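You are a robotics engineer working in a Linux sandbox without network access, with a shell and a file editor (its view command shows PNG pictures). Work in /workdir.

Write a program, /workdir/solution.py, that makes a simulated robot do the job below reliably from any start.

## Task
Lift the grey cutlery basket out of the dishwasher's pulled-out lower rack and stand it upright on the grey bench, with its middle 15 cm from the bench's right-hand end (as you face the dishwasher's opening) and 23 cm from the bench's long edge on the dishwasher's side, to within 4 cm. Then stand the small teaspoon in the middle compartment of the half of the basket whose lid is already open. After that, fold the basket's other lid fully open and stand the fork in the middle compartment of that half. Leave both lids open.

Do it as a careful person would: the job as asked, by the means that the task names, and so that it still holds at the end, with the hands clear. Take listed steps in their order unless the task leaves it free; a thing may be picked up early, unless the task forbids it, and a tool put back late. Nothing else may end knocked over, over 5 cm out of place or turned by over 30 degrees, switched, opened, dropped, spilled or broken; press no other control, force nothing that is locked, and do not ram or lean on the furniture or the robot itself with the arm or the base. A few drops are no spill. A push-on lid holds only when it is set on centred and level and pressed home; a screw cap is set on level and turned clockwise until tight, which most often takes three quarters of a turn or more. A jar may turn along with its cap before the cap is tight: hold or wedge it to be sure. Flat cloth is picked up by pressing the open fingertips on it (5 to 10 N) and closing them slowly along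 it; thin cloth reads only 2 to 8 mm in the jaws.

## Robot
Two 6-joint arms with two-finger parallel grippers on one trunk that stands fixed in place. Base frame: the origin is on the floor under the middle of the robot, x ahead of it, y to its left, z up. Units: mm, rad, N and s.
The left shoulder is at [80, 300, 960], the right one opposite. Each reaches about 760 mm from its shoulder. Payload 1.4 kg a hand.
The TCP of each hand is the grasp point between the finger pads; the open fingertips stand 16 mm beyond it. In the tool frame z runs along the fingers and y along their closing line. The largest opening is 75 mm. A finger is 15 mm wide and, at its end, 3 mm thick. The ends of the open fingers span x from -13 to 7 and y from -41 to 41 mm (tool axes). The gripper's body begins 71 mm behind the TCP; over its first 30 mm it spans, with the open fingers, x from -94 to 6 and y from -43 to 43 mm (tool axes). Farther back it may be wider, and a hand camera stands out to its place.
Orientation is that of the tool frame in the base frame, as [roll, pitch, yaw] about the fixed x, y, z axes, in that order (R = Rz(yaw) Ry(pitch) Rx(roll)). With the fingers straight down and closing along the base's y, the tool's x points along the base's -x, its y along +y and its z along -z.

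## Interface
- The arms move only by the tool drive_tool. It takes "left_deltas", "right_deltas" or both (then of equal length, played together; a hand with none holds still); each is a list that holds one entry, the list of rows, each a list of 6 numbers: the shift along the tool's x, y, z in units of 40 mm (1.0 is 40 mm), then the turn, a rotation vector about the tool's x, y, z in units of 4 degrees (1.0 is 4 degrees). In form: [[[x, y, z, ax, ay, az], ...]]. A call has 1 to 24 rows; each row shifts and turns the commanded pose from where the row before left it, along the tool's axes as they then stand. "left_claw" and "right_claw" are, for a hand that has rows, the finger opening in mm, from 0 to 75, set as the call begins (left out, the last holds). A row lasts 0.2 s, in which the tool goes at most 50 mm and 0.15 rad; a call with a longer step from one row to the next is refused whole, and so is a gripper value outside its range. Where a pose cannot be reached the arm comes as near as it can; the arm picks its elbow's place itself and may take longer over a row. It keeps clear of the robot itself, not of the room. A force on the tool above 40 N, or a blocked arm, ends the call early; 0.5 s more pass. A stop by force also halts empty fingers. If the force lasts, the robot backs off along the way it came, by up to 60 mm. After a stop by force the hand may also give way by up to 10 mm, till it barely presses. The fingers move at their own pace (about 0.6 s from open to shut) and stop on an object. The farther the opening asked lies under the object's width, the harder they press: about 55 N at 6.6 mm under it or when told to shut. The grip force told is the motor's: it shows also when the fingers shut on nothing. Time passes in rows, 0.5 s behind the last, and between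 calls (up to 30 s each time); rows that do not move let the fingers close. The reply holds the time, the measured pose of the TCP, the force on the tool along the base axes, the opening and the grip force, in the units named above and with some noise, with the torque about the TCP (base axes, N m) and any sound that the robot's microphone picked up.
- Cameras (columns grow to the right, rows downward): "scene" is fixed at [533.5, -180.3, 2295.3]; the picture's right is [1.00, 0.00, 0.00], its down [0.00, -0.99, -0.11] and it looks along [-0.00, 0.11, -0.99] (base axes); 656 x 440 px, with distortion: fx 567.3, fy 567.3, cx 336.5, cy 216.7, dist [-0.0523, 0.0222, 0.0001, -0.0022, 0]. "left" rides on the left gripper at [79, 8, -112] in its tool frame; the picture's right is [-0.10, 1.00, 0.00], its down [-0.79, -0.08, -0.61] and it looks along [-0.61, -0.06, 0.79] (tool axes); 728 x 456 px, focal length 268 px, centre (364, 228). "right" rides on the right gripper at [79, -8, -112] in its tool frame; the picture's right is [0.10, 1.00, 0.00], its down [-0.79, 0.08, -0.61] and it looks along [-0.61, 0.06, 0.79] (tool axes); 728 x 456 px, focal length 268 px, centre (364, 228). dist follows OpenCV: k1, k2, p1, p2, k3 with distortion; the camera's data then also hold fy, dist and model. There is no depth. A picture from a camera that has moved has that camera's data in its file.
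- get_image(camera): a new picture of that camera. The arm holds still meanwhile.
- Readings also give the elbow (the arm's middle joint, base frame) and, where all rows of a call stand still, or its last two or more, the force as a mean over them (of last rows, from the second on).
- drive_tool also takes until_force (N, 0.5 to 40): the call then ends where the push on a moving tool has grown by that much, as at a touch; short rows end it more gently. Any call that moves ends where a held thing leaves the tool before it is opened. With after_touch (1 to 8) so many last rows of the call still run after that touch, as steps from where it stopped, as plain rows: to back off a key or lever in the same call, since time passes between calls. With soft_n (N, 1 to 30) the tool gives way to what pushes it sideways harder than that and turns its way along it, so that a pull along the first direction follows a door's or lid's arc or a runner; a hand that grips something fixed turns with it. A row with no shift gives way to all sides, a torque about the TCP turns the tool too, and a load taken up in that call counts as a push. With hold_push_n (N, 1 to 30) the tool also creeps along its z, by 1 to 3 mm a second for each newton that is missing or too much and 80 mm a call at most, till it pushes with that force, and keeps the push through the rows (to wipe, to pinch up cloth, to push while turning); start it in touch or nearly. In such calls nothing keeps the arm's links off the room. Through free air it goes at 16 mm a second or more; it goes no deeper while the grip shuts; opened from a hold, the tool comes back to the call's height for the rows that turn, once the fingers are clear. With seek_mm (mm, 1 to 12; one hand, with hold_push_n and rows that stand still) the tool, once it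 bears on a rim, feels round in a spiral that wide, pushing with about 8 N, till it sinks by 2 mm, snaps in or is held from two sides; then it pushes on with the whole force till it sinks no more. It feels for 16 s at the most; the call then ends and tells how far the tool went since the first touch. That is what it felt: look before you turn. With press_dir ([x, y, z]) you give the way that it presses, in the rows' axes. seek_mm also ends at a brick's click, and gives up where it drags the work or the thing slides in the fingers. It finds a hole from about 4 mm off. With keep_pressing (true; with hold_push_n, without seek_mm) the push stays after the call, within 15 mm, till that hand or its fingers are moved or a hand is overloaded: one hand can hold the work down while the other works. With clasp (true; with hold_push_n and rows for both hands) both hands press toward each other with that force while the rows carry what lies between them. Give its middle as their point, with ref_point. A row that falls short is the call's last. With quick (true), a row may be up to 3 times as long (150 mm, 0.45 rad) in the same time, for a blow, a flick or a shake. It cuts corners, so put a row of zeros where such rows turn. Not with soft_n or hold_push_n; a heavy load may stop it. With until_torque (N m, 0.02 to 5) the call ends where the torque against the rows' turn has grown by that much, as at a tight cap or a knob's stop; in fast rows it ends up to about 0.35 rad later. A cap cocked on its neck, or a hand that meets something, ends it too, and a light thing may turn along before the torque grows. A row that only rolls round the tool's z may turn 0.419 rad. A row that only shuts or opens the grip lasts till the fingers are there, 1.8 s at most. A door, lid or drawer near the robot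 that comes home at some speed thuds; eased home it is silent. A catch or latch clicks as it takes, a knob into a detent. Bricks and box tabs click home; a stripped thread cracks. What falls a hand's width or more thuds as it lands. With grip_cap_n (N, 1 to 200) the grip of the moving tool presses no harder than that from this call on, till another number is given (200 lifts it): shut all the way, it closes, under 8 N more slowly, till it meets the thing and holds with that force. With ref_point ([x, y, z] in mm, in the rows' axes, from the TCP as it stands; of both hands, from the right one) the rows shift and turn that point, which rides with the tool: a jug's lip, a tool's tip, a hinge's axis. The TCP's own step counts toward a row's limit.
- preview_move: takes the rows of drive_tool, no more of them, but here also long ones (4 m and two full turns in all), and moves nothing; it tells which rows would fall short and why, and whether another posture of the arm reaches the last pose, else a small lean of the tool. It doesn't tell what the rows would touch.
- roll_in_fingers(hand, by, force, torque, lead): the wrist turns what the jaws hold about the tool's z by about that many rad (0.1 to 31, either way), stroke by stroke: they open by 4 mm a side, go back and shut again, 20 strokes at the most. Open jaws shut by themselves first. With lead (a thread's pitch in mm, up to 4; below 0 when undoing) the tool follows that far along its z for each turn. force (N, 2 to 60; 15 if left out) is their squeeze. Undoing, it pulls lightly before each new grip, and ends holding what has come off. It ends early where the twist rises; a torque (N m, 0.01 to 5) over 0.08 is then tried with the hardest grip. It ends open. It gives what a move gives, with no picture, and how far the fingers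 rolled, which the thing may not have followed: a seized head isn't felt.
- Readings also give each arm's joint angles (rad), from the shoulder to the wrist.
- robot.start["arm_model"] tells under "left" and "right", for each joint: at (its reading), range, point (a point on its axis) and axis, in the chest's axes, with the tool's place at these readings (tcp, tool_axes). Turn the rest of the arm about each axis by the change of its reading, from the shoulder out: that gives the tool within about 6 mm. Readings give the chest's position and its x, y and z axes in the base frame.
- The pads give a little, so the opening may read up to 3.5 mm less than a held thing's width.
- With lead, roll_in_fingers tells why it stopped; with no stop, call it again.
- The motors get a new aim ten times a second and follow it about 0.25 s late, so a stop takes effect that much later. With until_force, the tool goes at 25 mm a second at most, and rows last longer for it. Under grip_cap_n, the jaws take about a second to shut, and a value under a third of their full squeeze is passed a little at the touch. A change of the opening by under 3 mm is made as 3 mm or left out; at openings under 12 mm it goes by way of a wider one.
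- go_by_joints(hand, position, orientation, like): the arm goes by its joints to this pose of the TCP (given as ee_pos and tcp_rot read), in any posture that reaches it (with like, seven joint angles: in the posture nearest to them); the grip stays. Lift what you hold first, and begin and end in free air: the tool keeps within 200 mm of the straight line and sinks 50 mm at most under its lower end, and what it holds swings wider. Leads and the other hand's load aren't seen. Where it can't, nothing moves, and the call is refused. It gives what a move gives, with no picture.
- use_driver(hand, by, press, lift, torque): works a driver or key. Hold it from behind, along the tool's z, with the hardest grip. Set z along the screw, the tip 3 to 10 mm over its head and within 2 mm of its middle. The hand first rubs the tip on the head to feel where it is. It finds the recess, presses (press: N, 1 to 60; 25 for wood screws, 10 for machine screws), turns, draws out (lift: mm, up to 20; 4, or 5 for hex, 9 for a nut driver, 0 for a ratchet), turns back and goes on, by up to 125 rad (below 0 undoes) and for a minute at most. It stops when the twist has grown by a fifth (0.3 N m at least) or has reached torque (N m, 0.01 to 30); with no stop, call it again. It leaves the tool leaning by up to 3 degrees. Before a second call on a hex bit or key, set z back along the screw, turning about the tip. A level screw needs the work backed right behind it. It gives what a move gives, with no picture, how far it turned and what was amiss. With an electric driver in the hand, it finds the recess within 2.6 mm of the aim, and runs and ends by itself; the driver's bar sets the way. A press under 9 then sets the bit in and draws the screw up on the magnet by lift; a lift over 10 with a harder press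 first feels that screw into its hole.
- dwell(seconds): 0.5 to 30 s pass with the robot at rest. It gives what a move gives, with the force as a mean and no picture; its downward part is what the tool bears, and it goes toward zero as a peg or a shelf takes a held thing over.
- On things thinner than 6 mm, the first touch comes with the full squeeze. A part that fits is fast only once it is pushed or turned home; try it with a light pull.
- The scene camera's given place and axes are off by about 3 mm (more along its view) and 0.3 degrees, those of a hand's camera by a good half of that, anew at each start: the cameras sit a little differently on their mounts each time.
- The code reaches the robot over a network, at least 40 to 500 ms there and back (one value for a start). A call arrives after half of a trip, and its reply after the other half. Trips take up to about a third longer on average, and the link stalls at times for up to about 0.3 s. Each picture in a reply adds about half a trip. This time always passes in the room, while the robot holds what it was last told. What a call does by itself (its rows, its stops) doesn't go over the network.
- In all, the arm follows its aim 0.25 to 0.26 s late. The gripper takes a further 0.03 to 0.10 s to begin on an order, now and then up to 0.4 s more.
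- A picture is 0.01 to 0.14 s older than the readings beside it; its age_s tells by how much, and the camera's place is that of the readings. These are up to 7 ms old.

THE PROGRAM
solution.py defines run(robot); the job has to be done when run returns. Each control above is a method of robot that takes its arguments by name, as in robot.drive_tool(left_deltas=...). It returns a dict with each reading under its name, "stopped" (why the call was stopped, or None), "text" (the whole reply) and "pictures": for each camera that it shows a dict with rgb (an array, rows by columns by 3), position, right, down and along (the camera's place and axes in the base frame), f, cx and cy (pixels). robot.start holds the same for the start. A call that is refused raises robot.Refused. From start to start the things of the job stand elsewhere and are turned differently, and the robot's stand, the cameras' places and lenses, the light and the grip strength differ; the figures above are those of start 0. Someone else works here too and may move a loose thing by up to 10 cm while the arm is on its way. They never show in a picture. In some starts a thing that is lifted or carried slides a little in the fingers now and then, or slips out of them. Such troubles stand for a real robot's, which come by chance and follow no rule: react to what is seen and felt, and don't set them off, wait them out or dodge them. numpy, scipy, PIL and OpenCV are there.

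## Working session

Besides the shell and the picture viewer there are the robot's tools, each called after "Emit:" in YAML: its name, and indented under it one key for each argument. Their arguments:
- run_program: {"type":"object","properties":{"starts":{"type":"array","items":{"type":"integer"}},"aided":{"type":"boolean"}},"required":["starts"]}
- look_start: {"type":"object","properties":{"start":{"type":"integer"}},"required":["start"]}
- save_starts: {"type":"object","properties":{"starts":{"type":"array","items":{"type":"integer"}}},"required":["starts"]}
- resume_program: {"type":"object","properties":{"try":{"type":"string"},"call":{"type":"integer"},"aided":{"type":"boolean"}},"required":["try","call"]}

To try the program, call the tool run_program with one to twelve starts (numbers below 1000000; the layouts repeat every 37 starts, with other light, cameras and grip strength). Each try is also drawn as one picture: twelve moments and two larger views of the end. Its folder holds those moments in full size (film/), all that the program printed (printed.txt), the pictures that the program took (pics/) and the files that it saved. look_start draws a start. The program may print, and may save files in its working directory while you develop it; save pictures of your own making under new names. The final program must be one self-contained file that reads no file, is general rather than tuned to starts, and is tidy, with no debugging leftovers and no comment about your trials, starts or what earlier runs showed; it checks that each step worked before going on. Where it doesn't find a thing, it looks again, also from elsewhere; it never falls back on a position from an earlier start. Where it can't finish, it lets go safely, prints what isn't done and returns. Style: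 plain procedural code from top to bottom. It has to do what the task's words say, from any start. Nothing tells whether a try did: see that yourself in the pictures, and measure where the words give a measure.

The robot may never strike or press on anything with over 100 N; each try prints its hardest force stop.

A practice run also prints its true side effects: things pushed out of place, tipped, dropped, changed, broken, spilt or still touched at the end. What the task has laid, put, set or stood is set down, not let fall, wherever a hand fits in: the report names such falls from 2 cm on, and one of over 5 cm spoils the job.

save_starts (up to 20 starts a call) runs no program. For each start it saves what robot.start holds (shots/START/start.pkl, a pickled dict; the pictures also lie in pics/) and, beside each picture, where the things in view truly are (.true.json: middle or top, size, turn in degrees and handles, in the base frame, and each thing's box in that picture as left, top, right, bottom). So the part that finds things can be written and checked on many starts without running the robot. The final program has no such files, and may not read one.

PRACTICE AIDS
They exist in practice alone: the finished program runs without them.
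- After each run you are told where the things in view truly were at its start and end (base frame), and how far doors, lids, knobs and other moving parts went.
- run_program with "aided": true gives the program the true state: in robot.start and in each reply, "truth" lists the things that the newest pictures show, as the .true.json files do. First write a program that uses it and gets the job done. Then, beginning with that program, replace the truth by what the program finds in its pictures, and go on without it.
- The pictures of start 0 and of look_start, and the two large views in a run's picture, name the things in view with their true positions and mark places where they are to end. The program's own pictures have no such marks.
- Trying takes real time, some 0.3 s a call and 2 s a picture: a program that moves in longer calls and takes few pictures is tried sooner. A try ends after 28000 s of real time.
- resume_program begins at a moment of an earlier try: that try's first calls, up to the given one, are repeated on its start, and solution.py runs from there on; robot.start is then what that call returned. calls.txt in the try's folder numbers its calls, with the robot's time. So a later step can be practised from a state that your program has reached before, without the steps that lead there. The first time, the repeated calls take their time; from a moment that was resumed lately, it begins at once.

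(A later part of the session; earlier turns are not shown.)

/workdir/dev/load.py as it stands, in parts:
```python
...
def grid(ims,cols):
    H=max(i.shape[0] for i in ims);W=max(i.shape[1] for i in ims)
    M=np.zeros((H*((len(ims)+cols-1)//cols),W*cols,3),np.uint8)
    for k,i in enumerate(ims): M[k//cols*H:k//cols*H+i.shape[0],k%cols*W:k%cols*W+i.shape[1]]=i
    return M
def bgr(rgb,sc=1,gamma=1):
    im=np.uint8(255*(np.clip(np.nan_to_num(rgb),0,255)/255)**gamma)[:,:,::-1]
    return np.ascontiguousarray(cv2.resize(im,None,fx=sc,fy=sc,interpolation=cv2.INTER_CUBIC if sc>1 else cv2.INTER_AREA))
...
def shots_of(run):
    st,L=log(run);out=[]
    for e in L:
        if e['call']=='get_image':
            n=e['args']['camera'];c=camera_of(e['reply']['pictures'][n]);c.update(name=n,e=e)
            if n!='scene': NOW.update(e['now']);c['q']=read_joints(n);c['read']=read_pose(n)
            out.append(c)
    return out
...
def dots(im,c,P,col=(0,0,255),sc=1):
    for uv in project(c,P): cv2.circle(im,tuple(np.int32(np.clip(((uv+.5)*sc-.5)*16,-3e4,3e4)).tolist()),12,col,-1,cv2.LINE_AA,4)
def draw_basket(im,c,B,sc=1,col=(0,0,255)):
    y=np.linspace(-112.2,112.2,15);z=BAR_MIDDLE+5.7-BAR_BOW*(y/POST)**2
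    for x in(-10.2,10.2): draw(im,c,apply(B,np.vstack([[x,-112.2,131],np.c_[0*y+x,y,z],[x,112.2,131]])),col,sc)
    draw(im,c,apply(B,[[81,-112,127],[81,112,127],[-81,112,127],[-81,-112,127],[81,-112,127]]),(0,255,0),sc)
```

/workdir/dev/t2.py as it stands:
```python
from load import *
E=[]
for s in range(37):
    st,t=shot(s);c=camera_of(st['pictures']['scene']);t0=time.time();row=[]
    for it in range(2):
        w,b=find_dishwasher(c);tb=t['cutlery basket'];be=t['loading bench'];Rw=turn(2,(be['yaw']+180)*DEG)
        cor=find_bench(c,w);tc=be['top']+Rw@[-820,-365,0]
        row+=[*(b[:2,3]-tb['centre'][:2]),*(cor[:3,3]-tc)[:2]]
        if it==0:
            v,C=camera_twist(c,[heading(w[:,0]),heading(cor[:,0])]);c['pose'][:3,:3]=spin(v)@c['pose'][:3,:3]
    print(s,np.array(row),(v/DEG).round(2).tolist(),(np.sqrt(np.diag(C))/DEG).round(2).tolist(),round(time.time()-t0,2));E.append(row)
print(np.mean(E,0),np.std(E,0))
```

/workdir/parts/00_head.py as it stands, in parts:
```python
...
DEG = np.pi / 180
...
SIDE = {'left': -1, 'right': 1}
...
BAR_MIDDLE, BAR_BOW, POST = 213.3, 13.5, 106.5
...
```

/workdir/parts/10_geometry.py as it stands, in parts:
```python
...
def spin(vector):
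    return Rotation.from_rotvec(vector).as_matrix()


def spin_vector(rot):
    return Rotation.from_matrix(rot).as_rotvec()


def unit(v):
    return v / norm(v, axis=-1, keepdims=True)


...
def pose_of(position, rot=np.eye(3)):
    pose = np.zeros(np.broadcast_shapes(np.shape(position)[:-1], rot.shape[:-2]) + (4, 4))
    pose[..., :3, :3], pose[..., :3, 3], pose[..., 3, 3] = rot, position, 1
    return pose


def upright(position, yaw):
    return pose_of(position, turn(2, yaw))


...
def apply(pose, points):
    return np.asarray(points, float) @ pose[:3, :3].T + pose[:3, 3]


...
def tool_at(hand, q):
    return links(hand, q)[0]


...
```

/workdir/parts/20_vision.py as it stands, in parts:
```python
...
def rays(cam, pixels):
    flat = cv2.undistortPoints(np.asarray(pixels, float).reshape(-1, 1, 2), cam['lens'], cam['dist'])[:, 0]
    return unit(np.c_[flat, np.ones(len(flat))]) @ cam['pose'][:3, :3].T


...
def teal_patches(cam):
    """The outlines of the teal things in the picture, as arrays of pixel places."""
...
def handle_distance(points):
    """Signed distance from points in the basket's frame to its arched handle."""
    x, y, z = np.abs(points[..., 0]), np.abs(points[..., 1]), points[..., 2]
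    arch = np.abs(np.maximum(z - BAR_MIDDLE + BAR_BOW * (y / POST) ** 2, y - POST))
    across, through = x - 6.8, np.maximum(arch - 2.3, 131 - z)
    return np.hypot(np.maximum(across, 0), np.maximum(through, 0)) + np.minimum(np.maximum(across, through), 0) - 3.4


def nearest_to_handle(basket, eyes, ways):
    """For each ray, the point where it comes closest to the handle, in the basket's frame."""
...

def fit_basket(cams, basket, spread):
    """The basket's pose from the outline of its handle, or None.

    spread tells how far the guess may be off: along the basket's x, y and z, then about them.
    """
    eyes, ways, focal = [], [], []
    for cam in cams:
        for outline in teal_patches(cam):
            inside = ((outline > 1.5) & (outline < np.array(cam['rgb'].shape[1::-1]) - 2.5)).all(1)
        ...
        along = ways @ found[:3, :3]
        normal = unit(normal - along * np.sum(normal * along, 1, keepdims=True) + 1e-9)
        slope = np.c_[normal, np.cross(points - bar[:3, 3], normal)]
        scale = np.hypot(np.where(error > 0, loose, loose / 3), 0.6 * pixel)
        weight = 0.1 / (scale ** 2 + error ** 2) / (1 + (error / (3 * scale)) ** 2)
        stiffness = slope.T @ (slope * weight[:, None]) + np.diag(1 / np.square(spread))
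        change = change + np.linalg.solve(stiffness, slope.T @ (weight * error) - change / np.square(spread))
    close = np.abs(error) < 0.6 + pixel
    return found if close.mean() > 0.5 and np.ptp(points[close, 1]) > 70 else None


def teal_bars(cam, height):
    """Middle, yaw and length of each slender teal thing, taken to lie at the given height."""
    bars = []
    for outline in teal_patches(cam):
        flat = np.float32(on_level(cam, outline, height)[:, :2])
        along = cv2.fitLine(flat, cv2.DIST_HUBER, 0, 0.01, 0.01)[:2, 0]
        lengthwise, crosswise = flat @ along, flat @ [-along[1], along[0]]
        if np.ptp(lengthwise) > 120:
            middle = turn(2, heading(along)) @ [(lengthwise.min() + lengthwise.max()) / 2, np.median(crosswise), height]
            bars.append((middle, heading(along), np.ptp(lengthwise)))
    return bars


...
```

View /workdir/view/a.png

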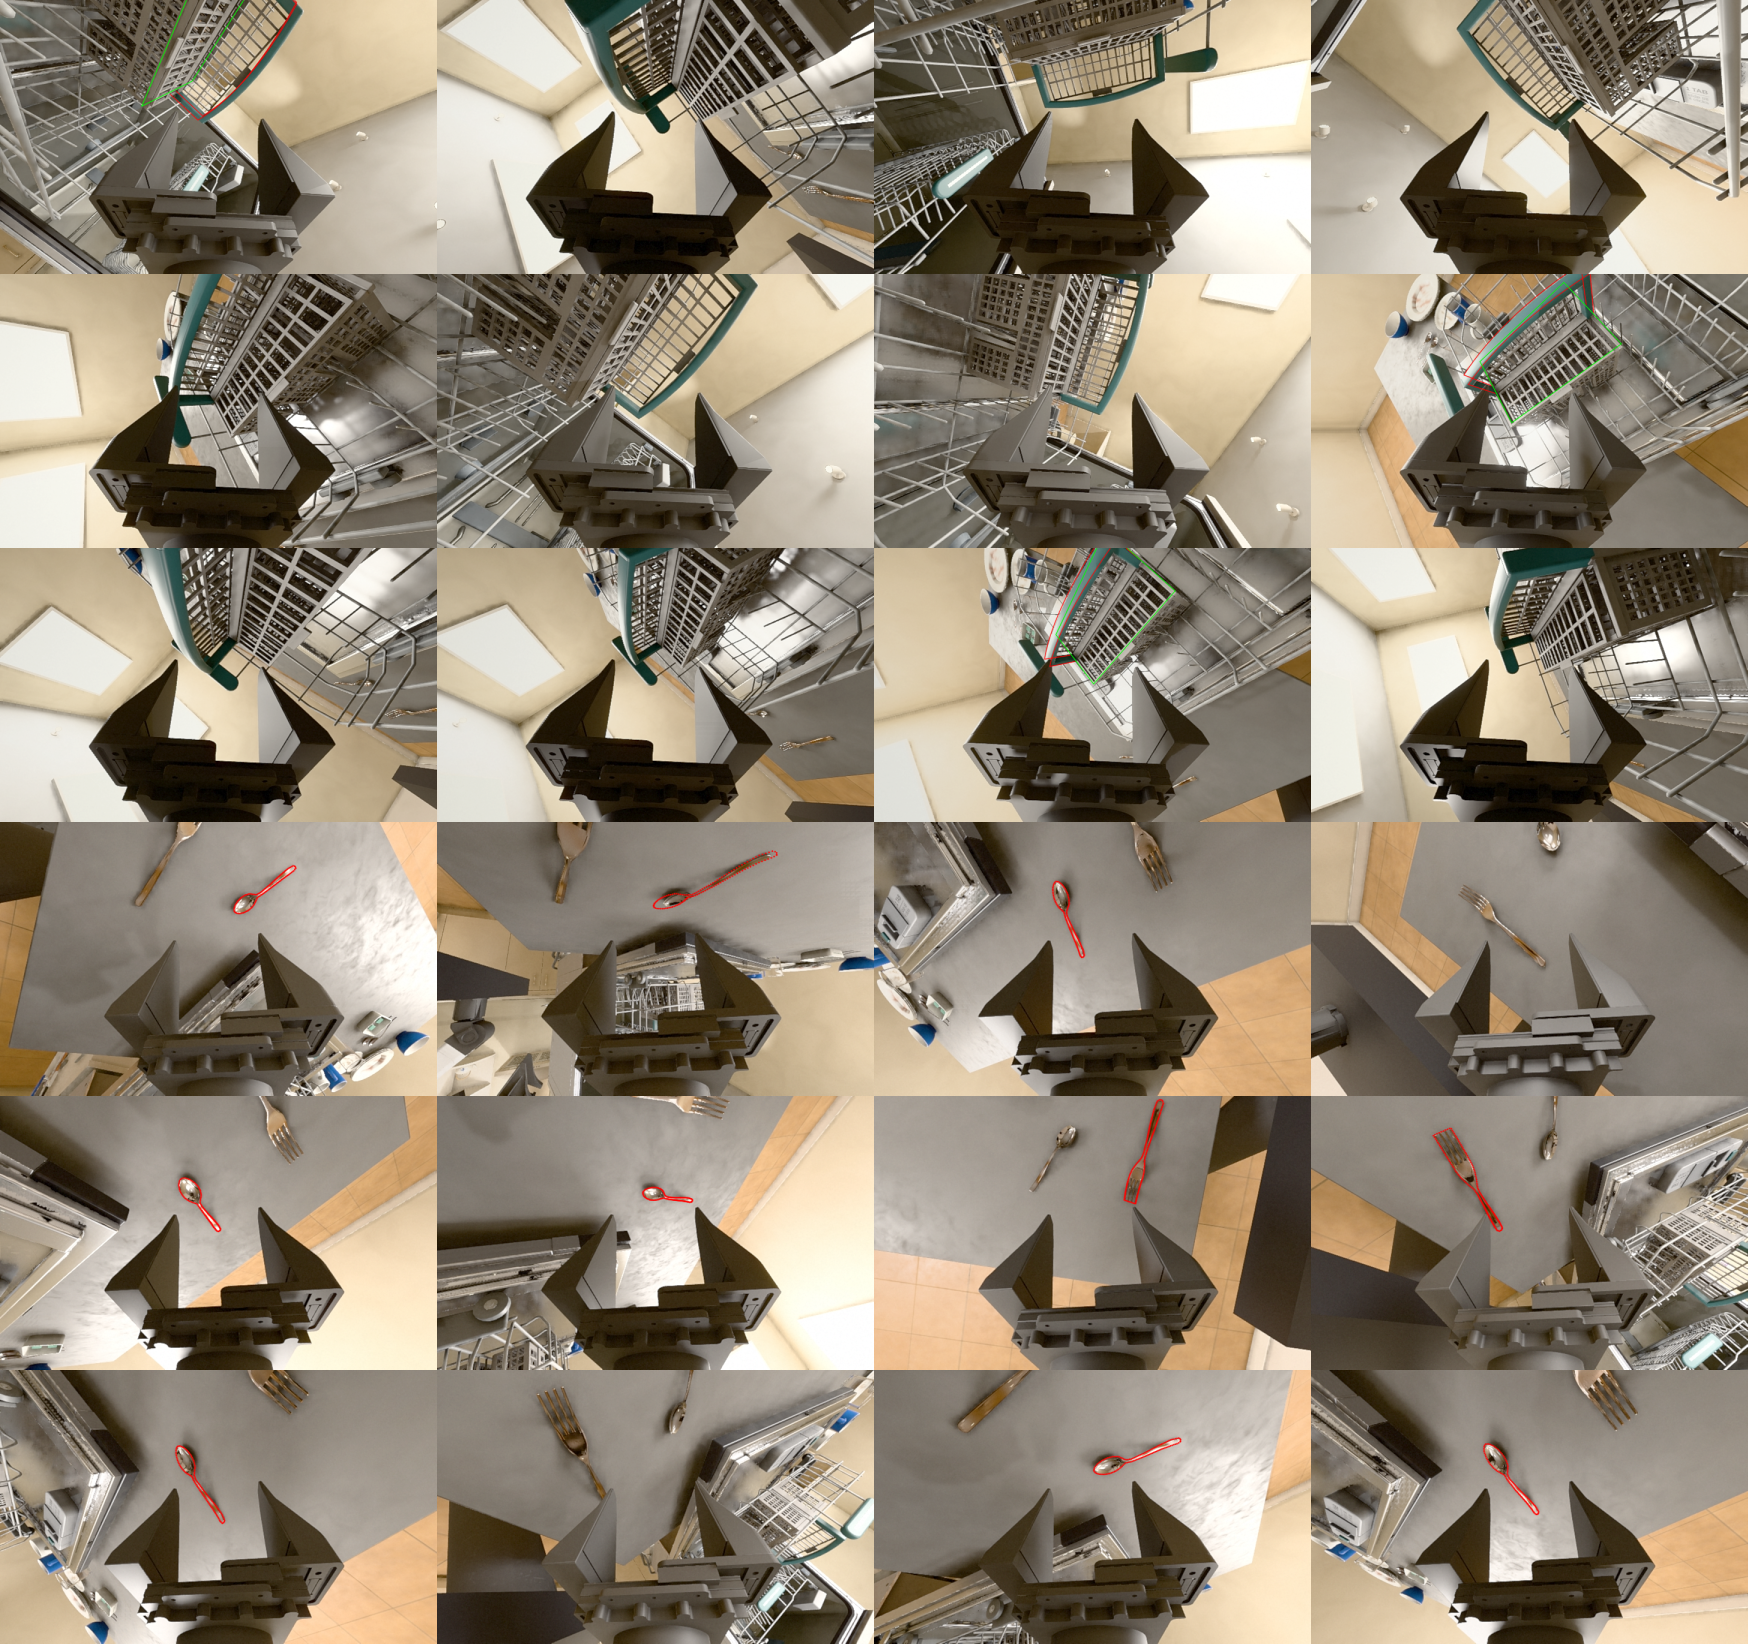

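```bash
cd /workdir; cat > dev/t9.py <<'E'
from load import *
C=shots_of(8);out=pickle.load(open('dev/c008.pkl','rb'));B=upright([696,-236,837],165*DEG);ims=[]
C=[c for c in C if c['name']!='scene']
for h in SIDE:
    d=[o for o in out if o[0]==h]
    f=lambda y:np.concatenate([spin_vector(tool_at(h,q+np.r_[y[0],0,0,y[1:]])[:3,:3]@tool_at(h,q)[:3,:3].T)-v for _,q,v,_ in d])/DEG
    r=least_squares(f,np.zeros(4),loss='cauchy',f_scale=.3);print(h,(r.x/DEG).round(2).tolist(),np.median(np.abs(r.fun)))
for c,(h,q,v,ds) in list(zip(C,out))[2:14]:
    tcp=c['read'][:3,3];c['pose']=pose_of(tcp,spin(v))@pose_of(-tcp)@c['pose'];im=bgr(c['rgb'],1,.6);draw_basket(im,c,B)
    for o in teal_patches(c): cv2.polylines(im,[np.int32(o)],True,(255,0,255),1)
    ims.append(im[:300,100:700])
cv2.imwrite('view/a.png',grid(ims,3))
E
python3 dev/t9.py
```

```text
left [-0.4, -5.61, -1.18, -2.2] 0.1554175143848799
right [0.53, 5.37, 1.29, 0.69] 0.11156771541831507
```

View /workdir/view/a.png

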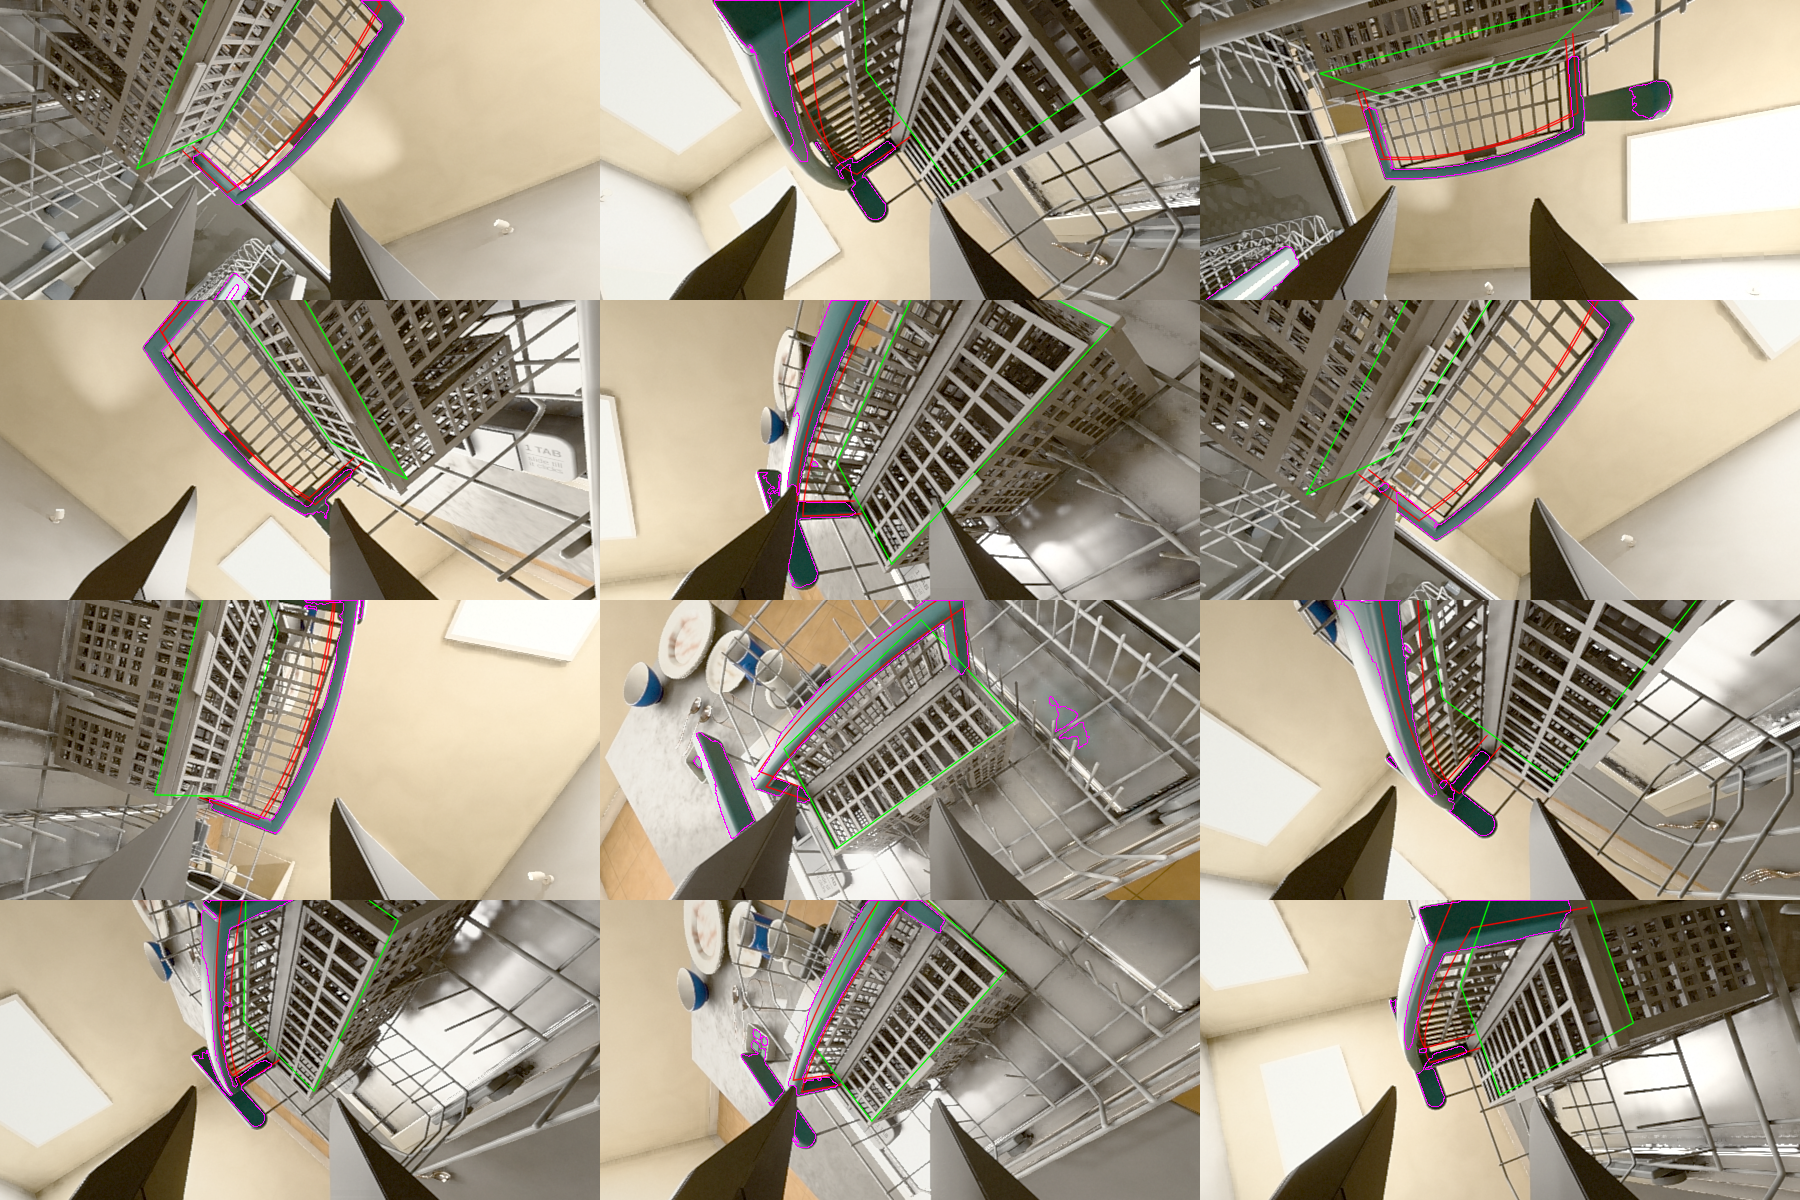

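```bash
cd /workdir; cat > dev/t9.py <<'E'
from load import *
import inspect
src=open('parts/20_vision.py').read();i=src.index('def fit_basket');j=src.index('def teal_bars')
exec(src[i:j].replace("    return found if close","    return found,points,error\n    return found if close"))
C=shots_of(8);out=pickle.load(open('dev/c008.pkl','rb'));B=upright([696,-236,837],165*DEG);ims=[]
C=[c for c in C if c['name']!='scene']
import matplotlib;matplotlib.use('Agg')
E
sed -i '$d' dev/t9.py; cat >> dev/t9.py <<'E'
for c,(h,q,v,ds) in list(zip(C,out))[2:14]:
    tcp=c['read'][:3,3];c['pose']=pose_of(tcp,spin(v))@pose_of(-tcp)@c['pose'];im=bgr(c['rgb'],1,.6)
    b,P,e=fit_basket([c],B,[12,12,12,.003,.003,.01]);draw_basket(im,c,b)
    print(apply(B,[0,0,213])-apply(b,[0,0,213]),np.percentile(e,[10,25,50,75,90]))
    for p,x in zip(apply(b,P),e): dots(im,c,p[None],(0,255,255) if abs(x)<1 else (255,0,255) if x>0 else (255,0,0))
    ims.append(im[:300,100:700])
cv2.imwrite('view/a.png',grid(ims,3))
E
python3 dev/t9.py
```

```text
[10.6 -7.4 -9.3] [-1.3 -0.5  0.3 10.6 11. ]
[ 3.6 -1.  -5.7] [-5.4 -0.7  2.5 12.6 27. ]
[ -4.5   3.8 -13.6] [-1.6 -0.2  1.2 10.5 11.2]
[-2.4  2.6 -8.4] [-0.6 -0.4  1.8 11.1 11.5]
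[ 4.3 -7.6  1.7] [-3.6  0.4 18.5 28.8 36.7]
[ -3.1  -8.6 -15.6] [-0.6  0.2  5.  11.8 14.6]
[-2.6 -2.2 -9.4] [-1.2 -0.1 10.6 13.1 15.4]
[ 0.9  1.5 -6.9] [-4.6 -0.3  0.   0.5  5.5]
[  4.3 -13.7  -2.8] [-4.5 -0.1  5.  15.9 23.4]
[ 1.  -2.2 -9.1] [-5.6 -4.6  0.5 10.4 22.3]
[  2.6  -3.4 -15.1] [-4.8 -1.1 -0.2  0.1  0.3]
[  1.9  -3.6 -10.9] [-5.6 -2.6  0.3 11.7 35.8]
```

View /workdir/view/a.png

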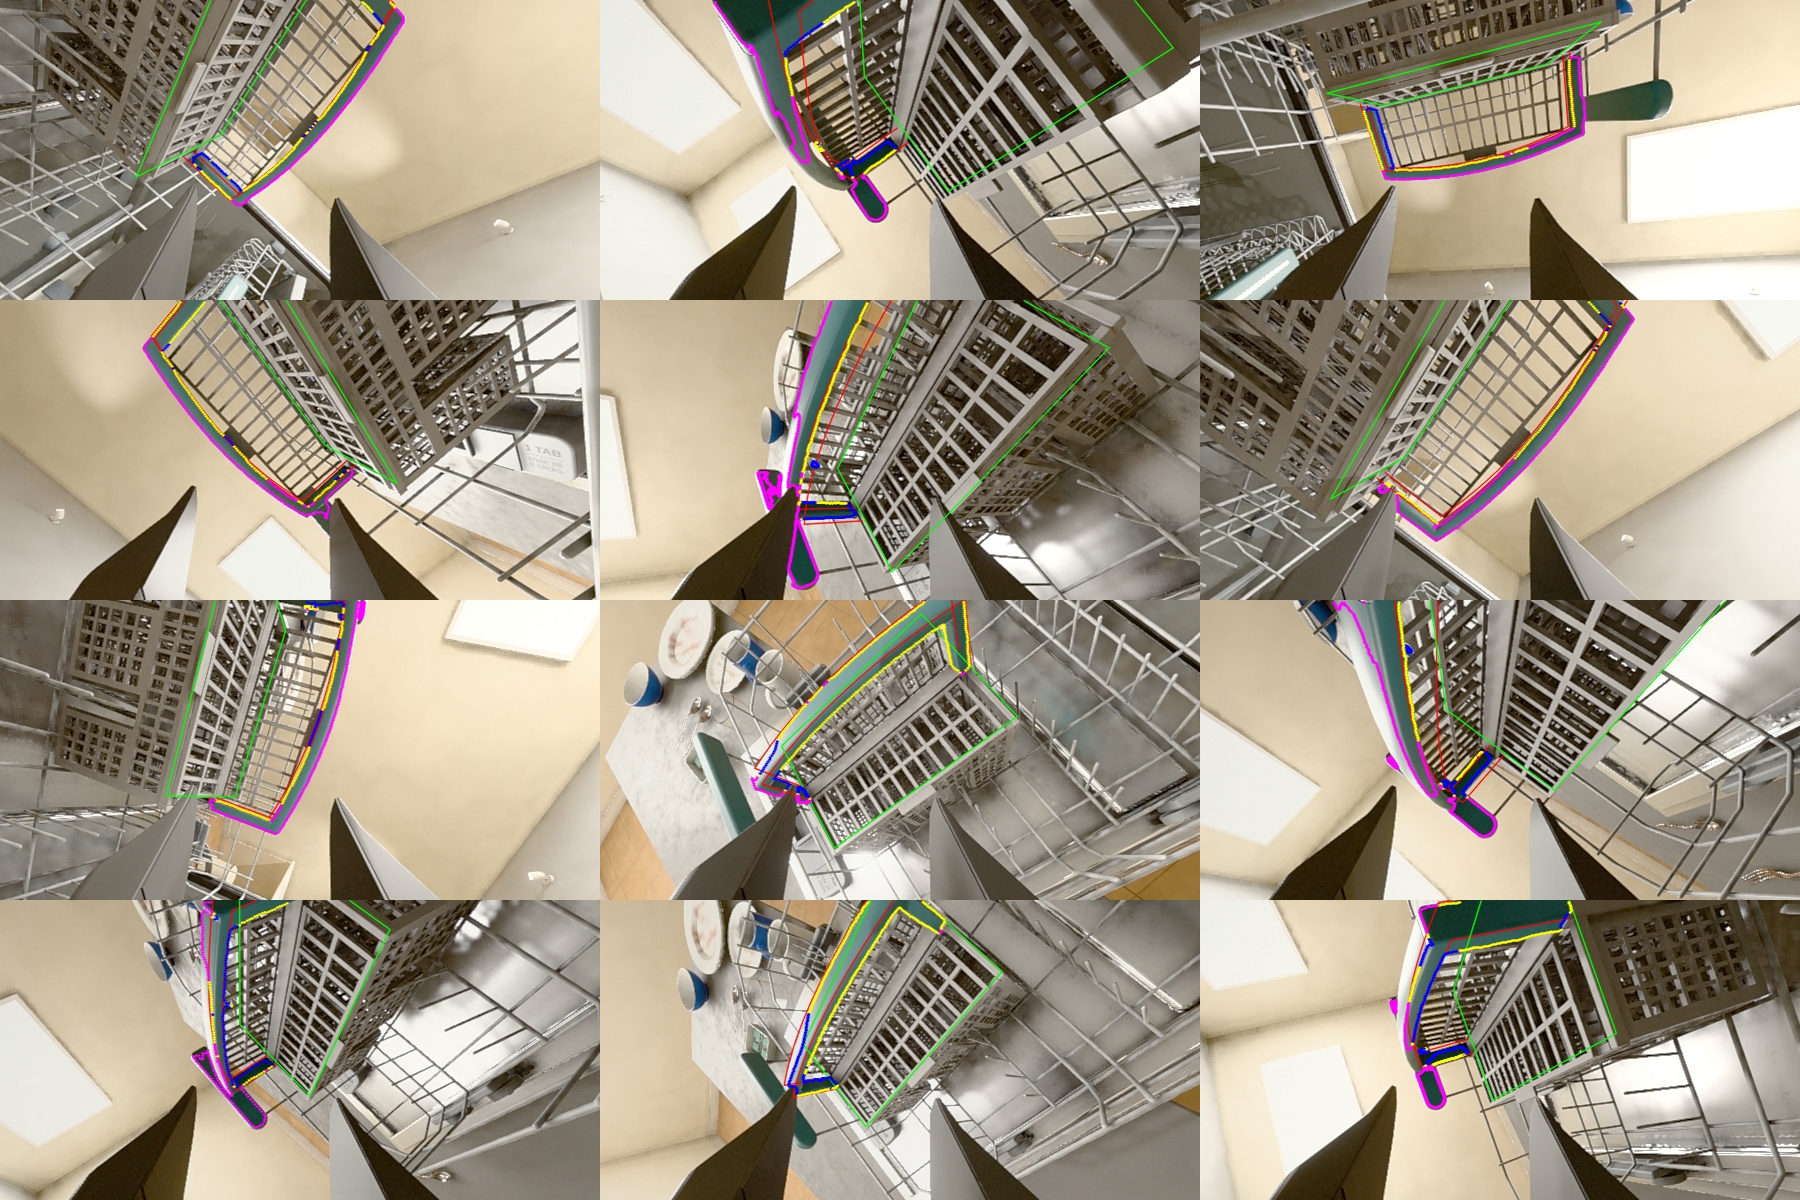

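```bash
cd /workdir; python3 - <<'E'
p='/workdir/parts/20_vision.py';s=open(p).read()
i=s.index('def fit_basket');j=s.index('def teal_bars')
s=s[:i]+'''def outline_rays(cam, basket, within):
    """For the teal outlines near the handle: eye, ray, outward direction and angle per pixel, one row a point."""
    rows = [np.zeros((0, 10))]
    for outline in teal_patches(cam):
        outward = unit(np.roll(outline, -4, 0) - np.roll(outline, 4, 0) + 1e-6)[:, ::-1] * [-1, 1]
        inside = ((outline > 1.5) & (outline < np.array(cam['rgb'].shape[1::-1]) - 2.5)).all(1)
        chosen = np.flatnonzero(inside)[::1 + len(outline) // 400]
        if len(chosen) > 20:
            way = rays(cam, outline[chosen])
            eye, beside = np.tile(cam['pose'][:3, 3], (len(way), 1)), rays(cam, (outline + outward)[chosen]) - way
            near = handle_distance(nearest_to_handle(basket, eye, way)[0]) < within
            rows.append(np.c_[eye, way, unit(beside), norm(beside, axis=1)][near & (near.mean() > 0.3)])
    return np.vstack(rows)


def fit_basket(cams, basket, spread):
    """The basket's pose from the outline of its handle, or None.

    spread tells how far the guess may be off: along the basket's x, y and z, then about them.
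    """
    rows = np.vstack([outline_rays(cam, basket, 2.5 * spread[0] + 10) for cam in cams])
    if len(rows) < 60:
        return None
    bar, change = pose_of([0, 0, BAR_MIDDLE]), np.zeros(6)
    for loose in np.r_[np.geomspace(1.5 * spread[0], 0.3, 24), [0.3] * 6]:
        found = basket @ bar @ pose_of(change[:3], spin(change[3:])) @ inv(bar)
        points, depth = nearest_to_handle(found, rows[:, :3], rows[:, 3:6])
        error, pixel = handle_distance(points), np.abs(depth) * rows[:, 9]
        normal = handle_distance(points[:, None] + 0.3 * np.eye(3)) - handle_distance(points[:, None] - 0.3 * np.eye(3))
        way, outward = rows[:, 3:6] @ found[:3, :3], rows[:, 6:9] @ found[:3, :3]
        normal = unit(normal - way * np.sum(normal * way, 1, keepdims=True) + 1e-9)
        facing = np.sum(normal * outward, 1) > 0.6
        slope, scale = np.c_[normal, np.cross(points - bar[:3, 3], normal)], np.hypot(loose, 0.7 * pixel)
        weight = 0.2 * facing / (scale * (1 + (error / scale / 1.5) ** 2)) ** 2
        stiffness = slope.T @ (slope * weight[:, None]) + np.diag(1 / np.square(spread))
        change = change + np.linalg.solve(stiffness, slope.T @ (weight * error) - change / np.square(spread))
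    close = facing & (np.abs(error) < 0.6 + pixel)
    return found if close.mean() > 0.45 and np.ptp(points[close, 1]) > 70 else None


'''+s[j:]
open(p,'w').write(s)
E
python3 dev/t9.py; python3 dev/t2.py | tail -1
```

```text
[  9.3  -6.4 -20.3] [-1.4 -1.1 -0.5 -0.1  0.1]
[  3.9  -0.5 -23.1] [-5.6 -5.  -0.5  0.3  5.9]
[  7.4  -4.5 -22.1] [-5.  -3.2 -0.4 -0.   0.2]
[  8.7  -1.2 -18.6] [-3.6 -1.4 -0.5 -0.1  0.2]
[  7.2  -4.2 -19. ] [-3.8 -0.5  0.7  9.3 15.2]
[  6.3   3.7 -27.7] [-3.5 -2.1 -1.  -0.2  0.1]
[ 12.8   3.1 -23.8] [-2.1 -1.2 -0.3  0.1  3.3]
[  6.7  -3.7 -14.2] [-3.1 -0.7 -0.2  0.7 26.2]
[ -5.3 -13.3 -19.9] [-5.6 -4.7 -0.2  1.5  4.2]
[  0.8  -2.4 -18. ] [-5.6 -4.5 -0.2  1.2  9.3]
[  2.6  -3.4 -15.1] [-4.2 -0.4  0.1 11.4 23.4]
[  7.6   3.1 -23.5] [-5.6 -4.4 -0.1  1.1  9.1]
[ 0.7 -0.1  3.4 -0.6  1.3 -1.6  3.9 -2.6] [5.1 4.7 5.8 7.2 2.7 3.1 3.4 4.5]
```

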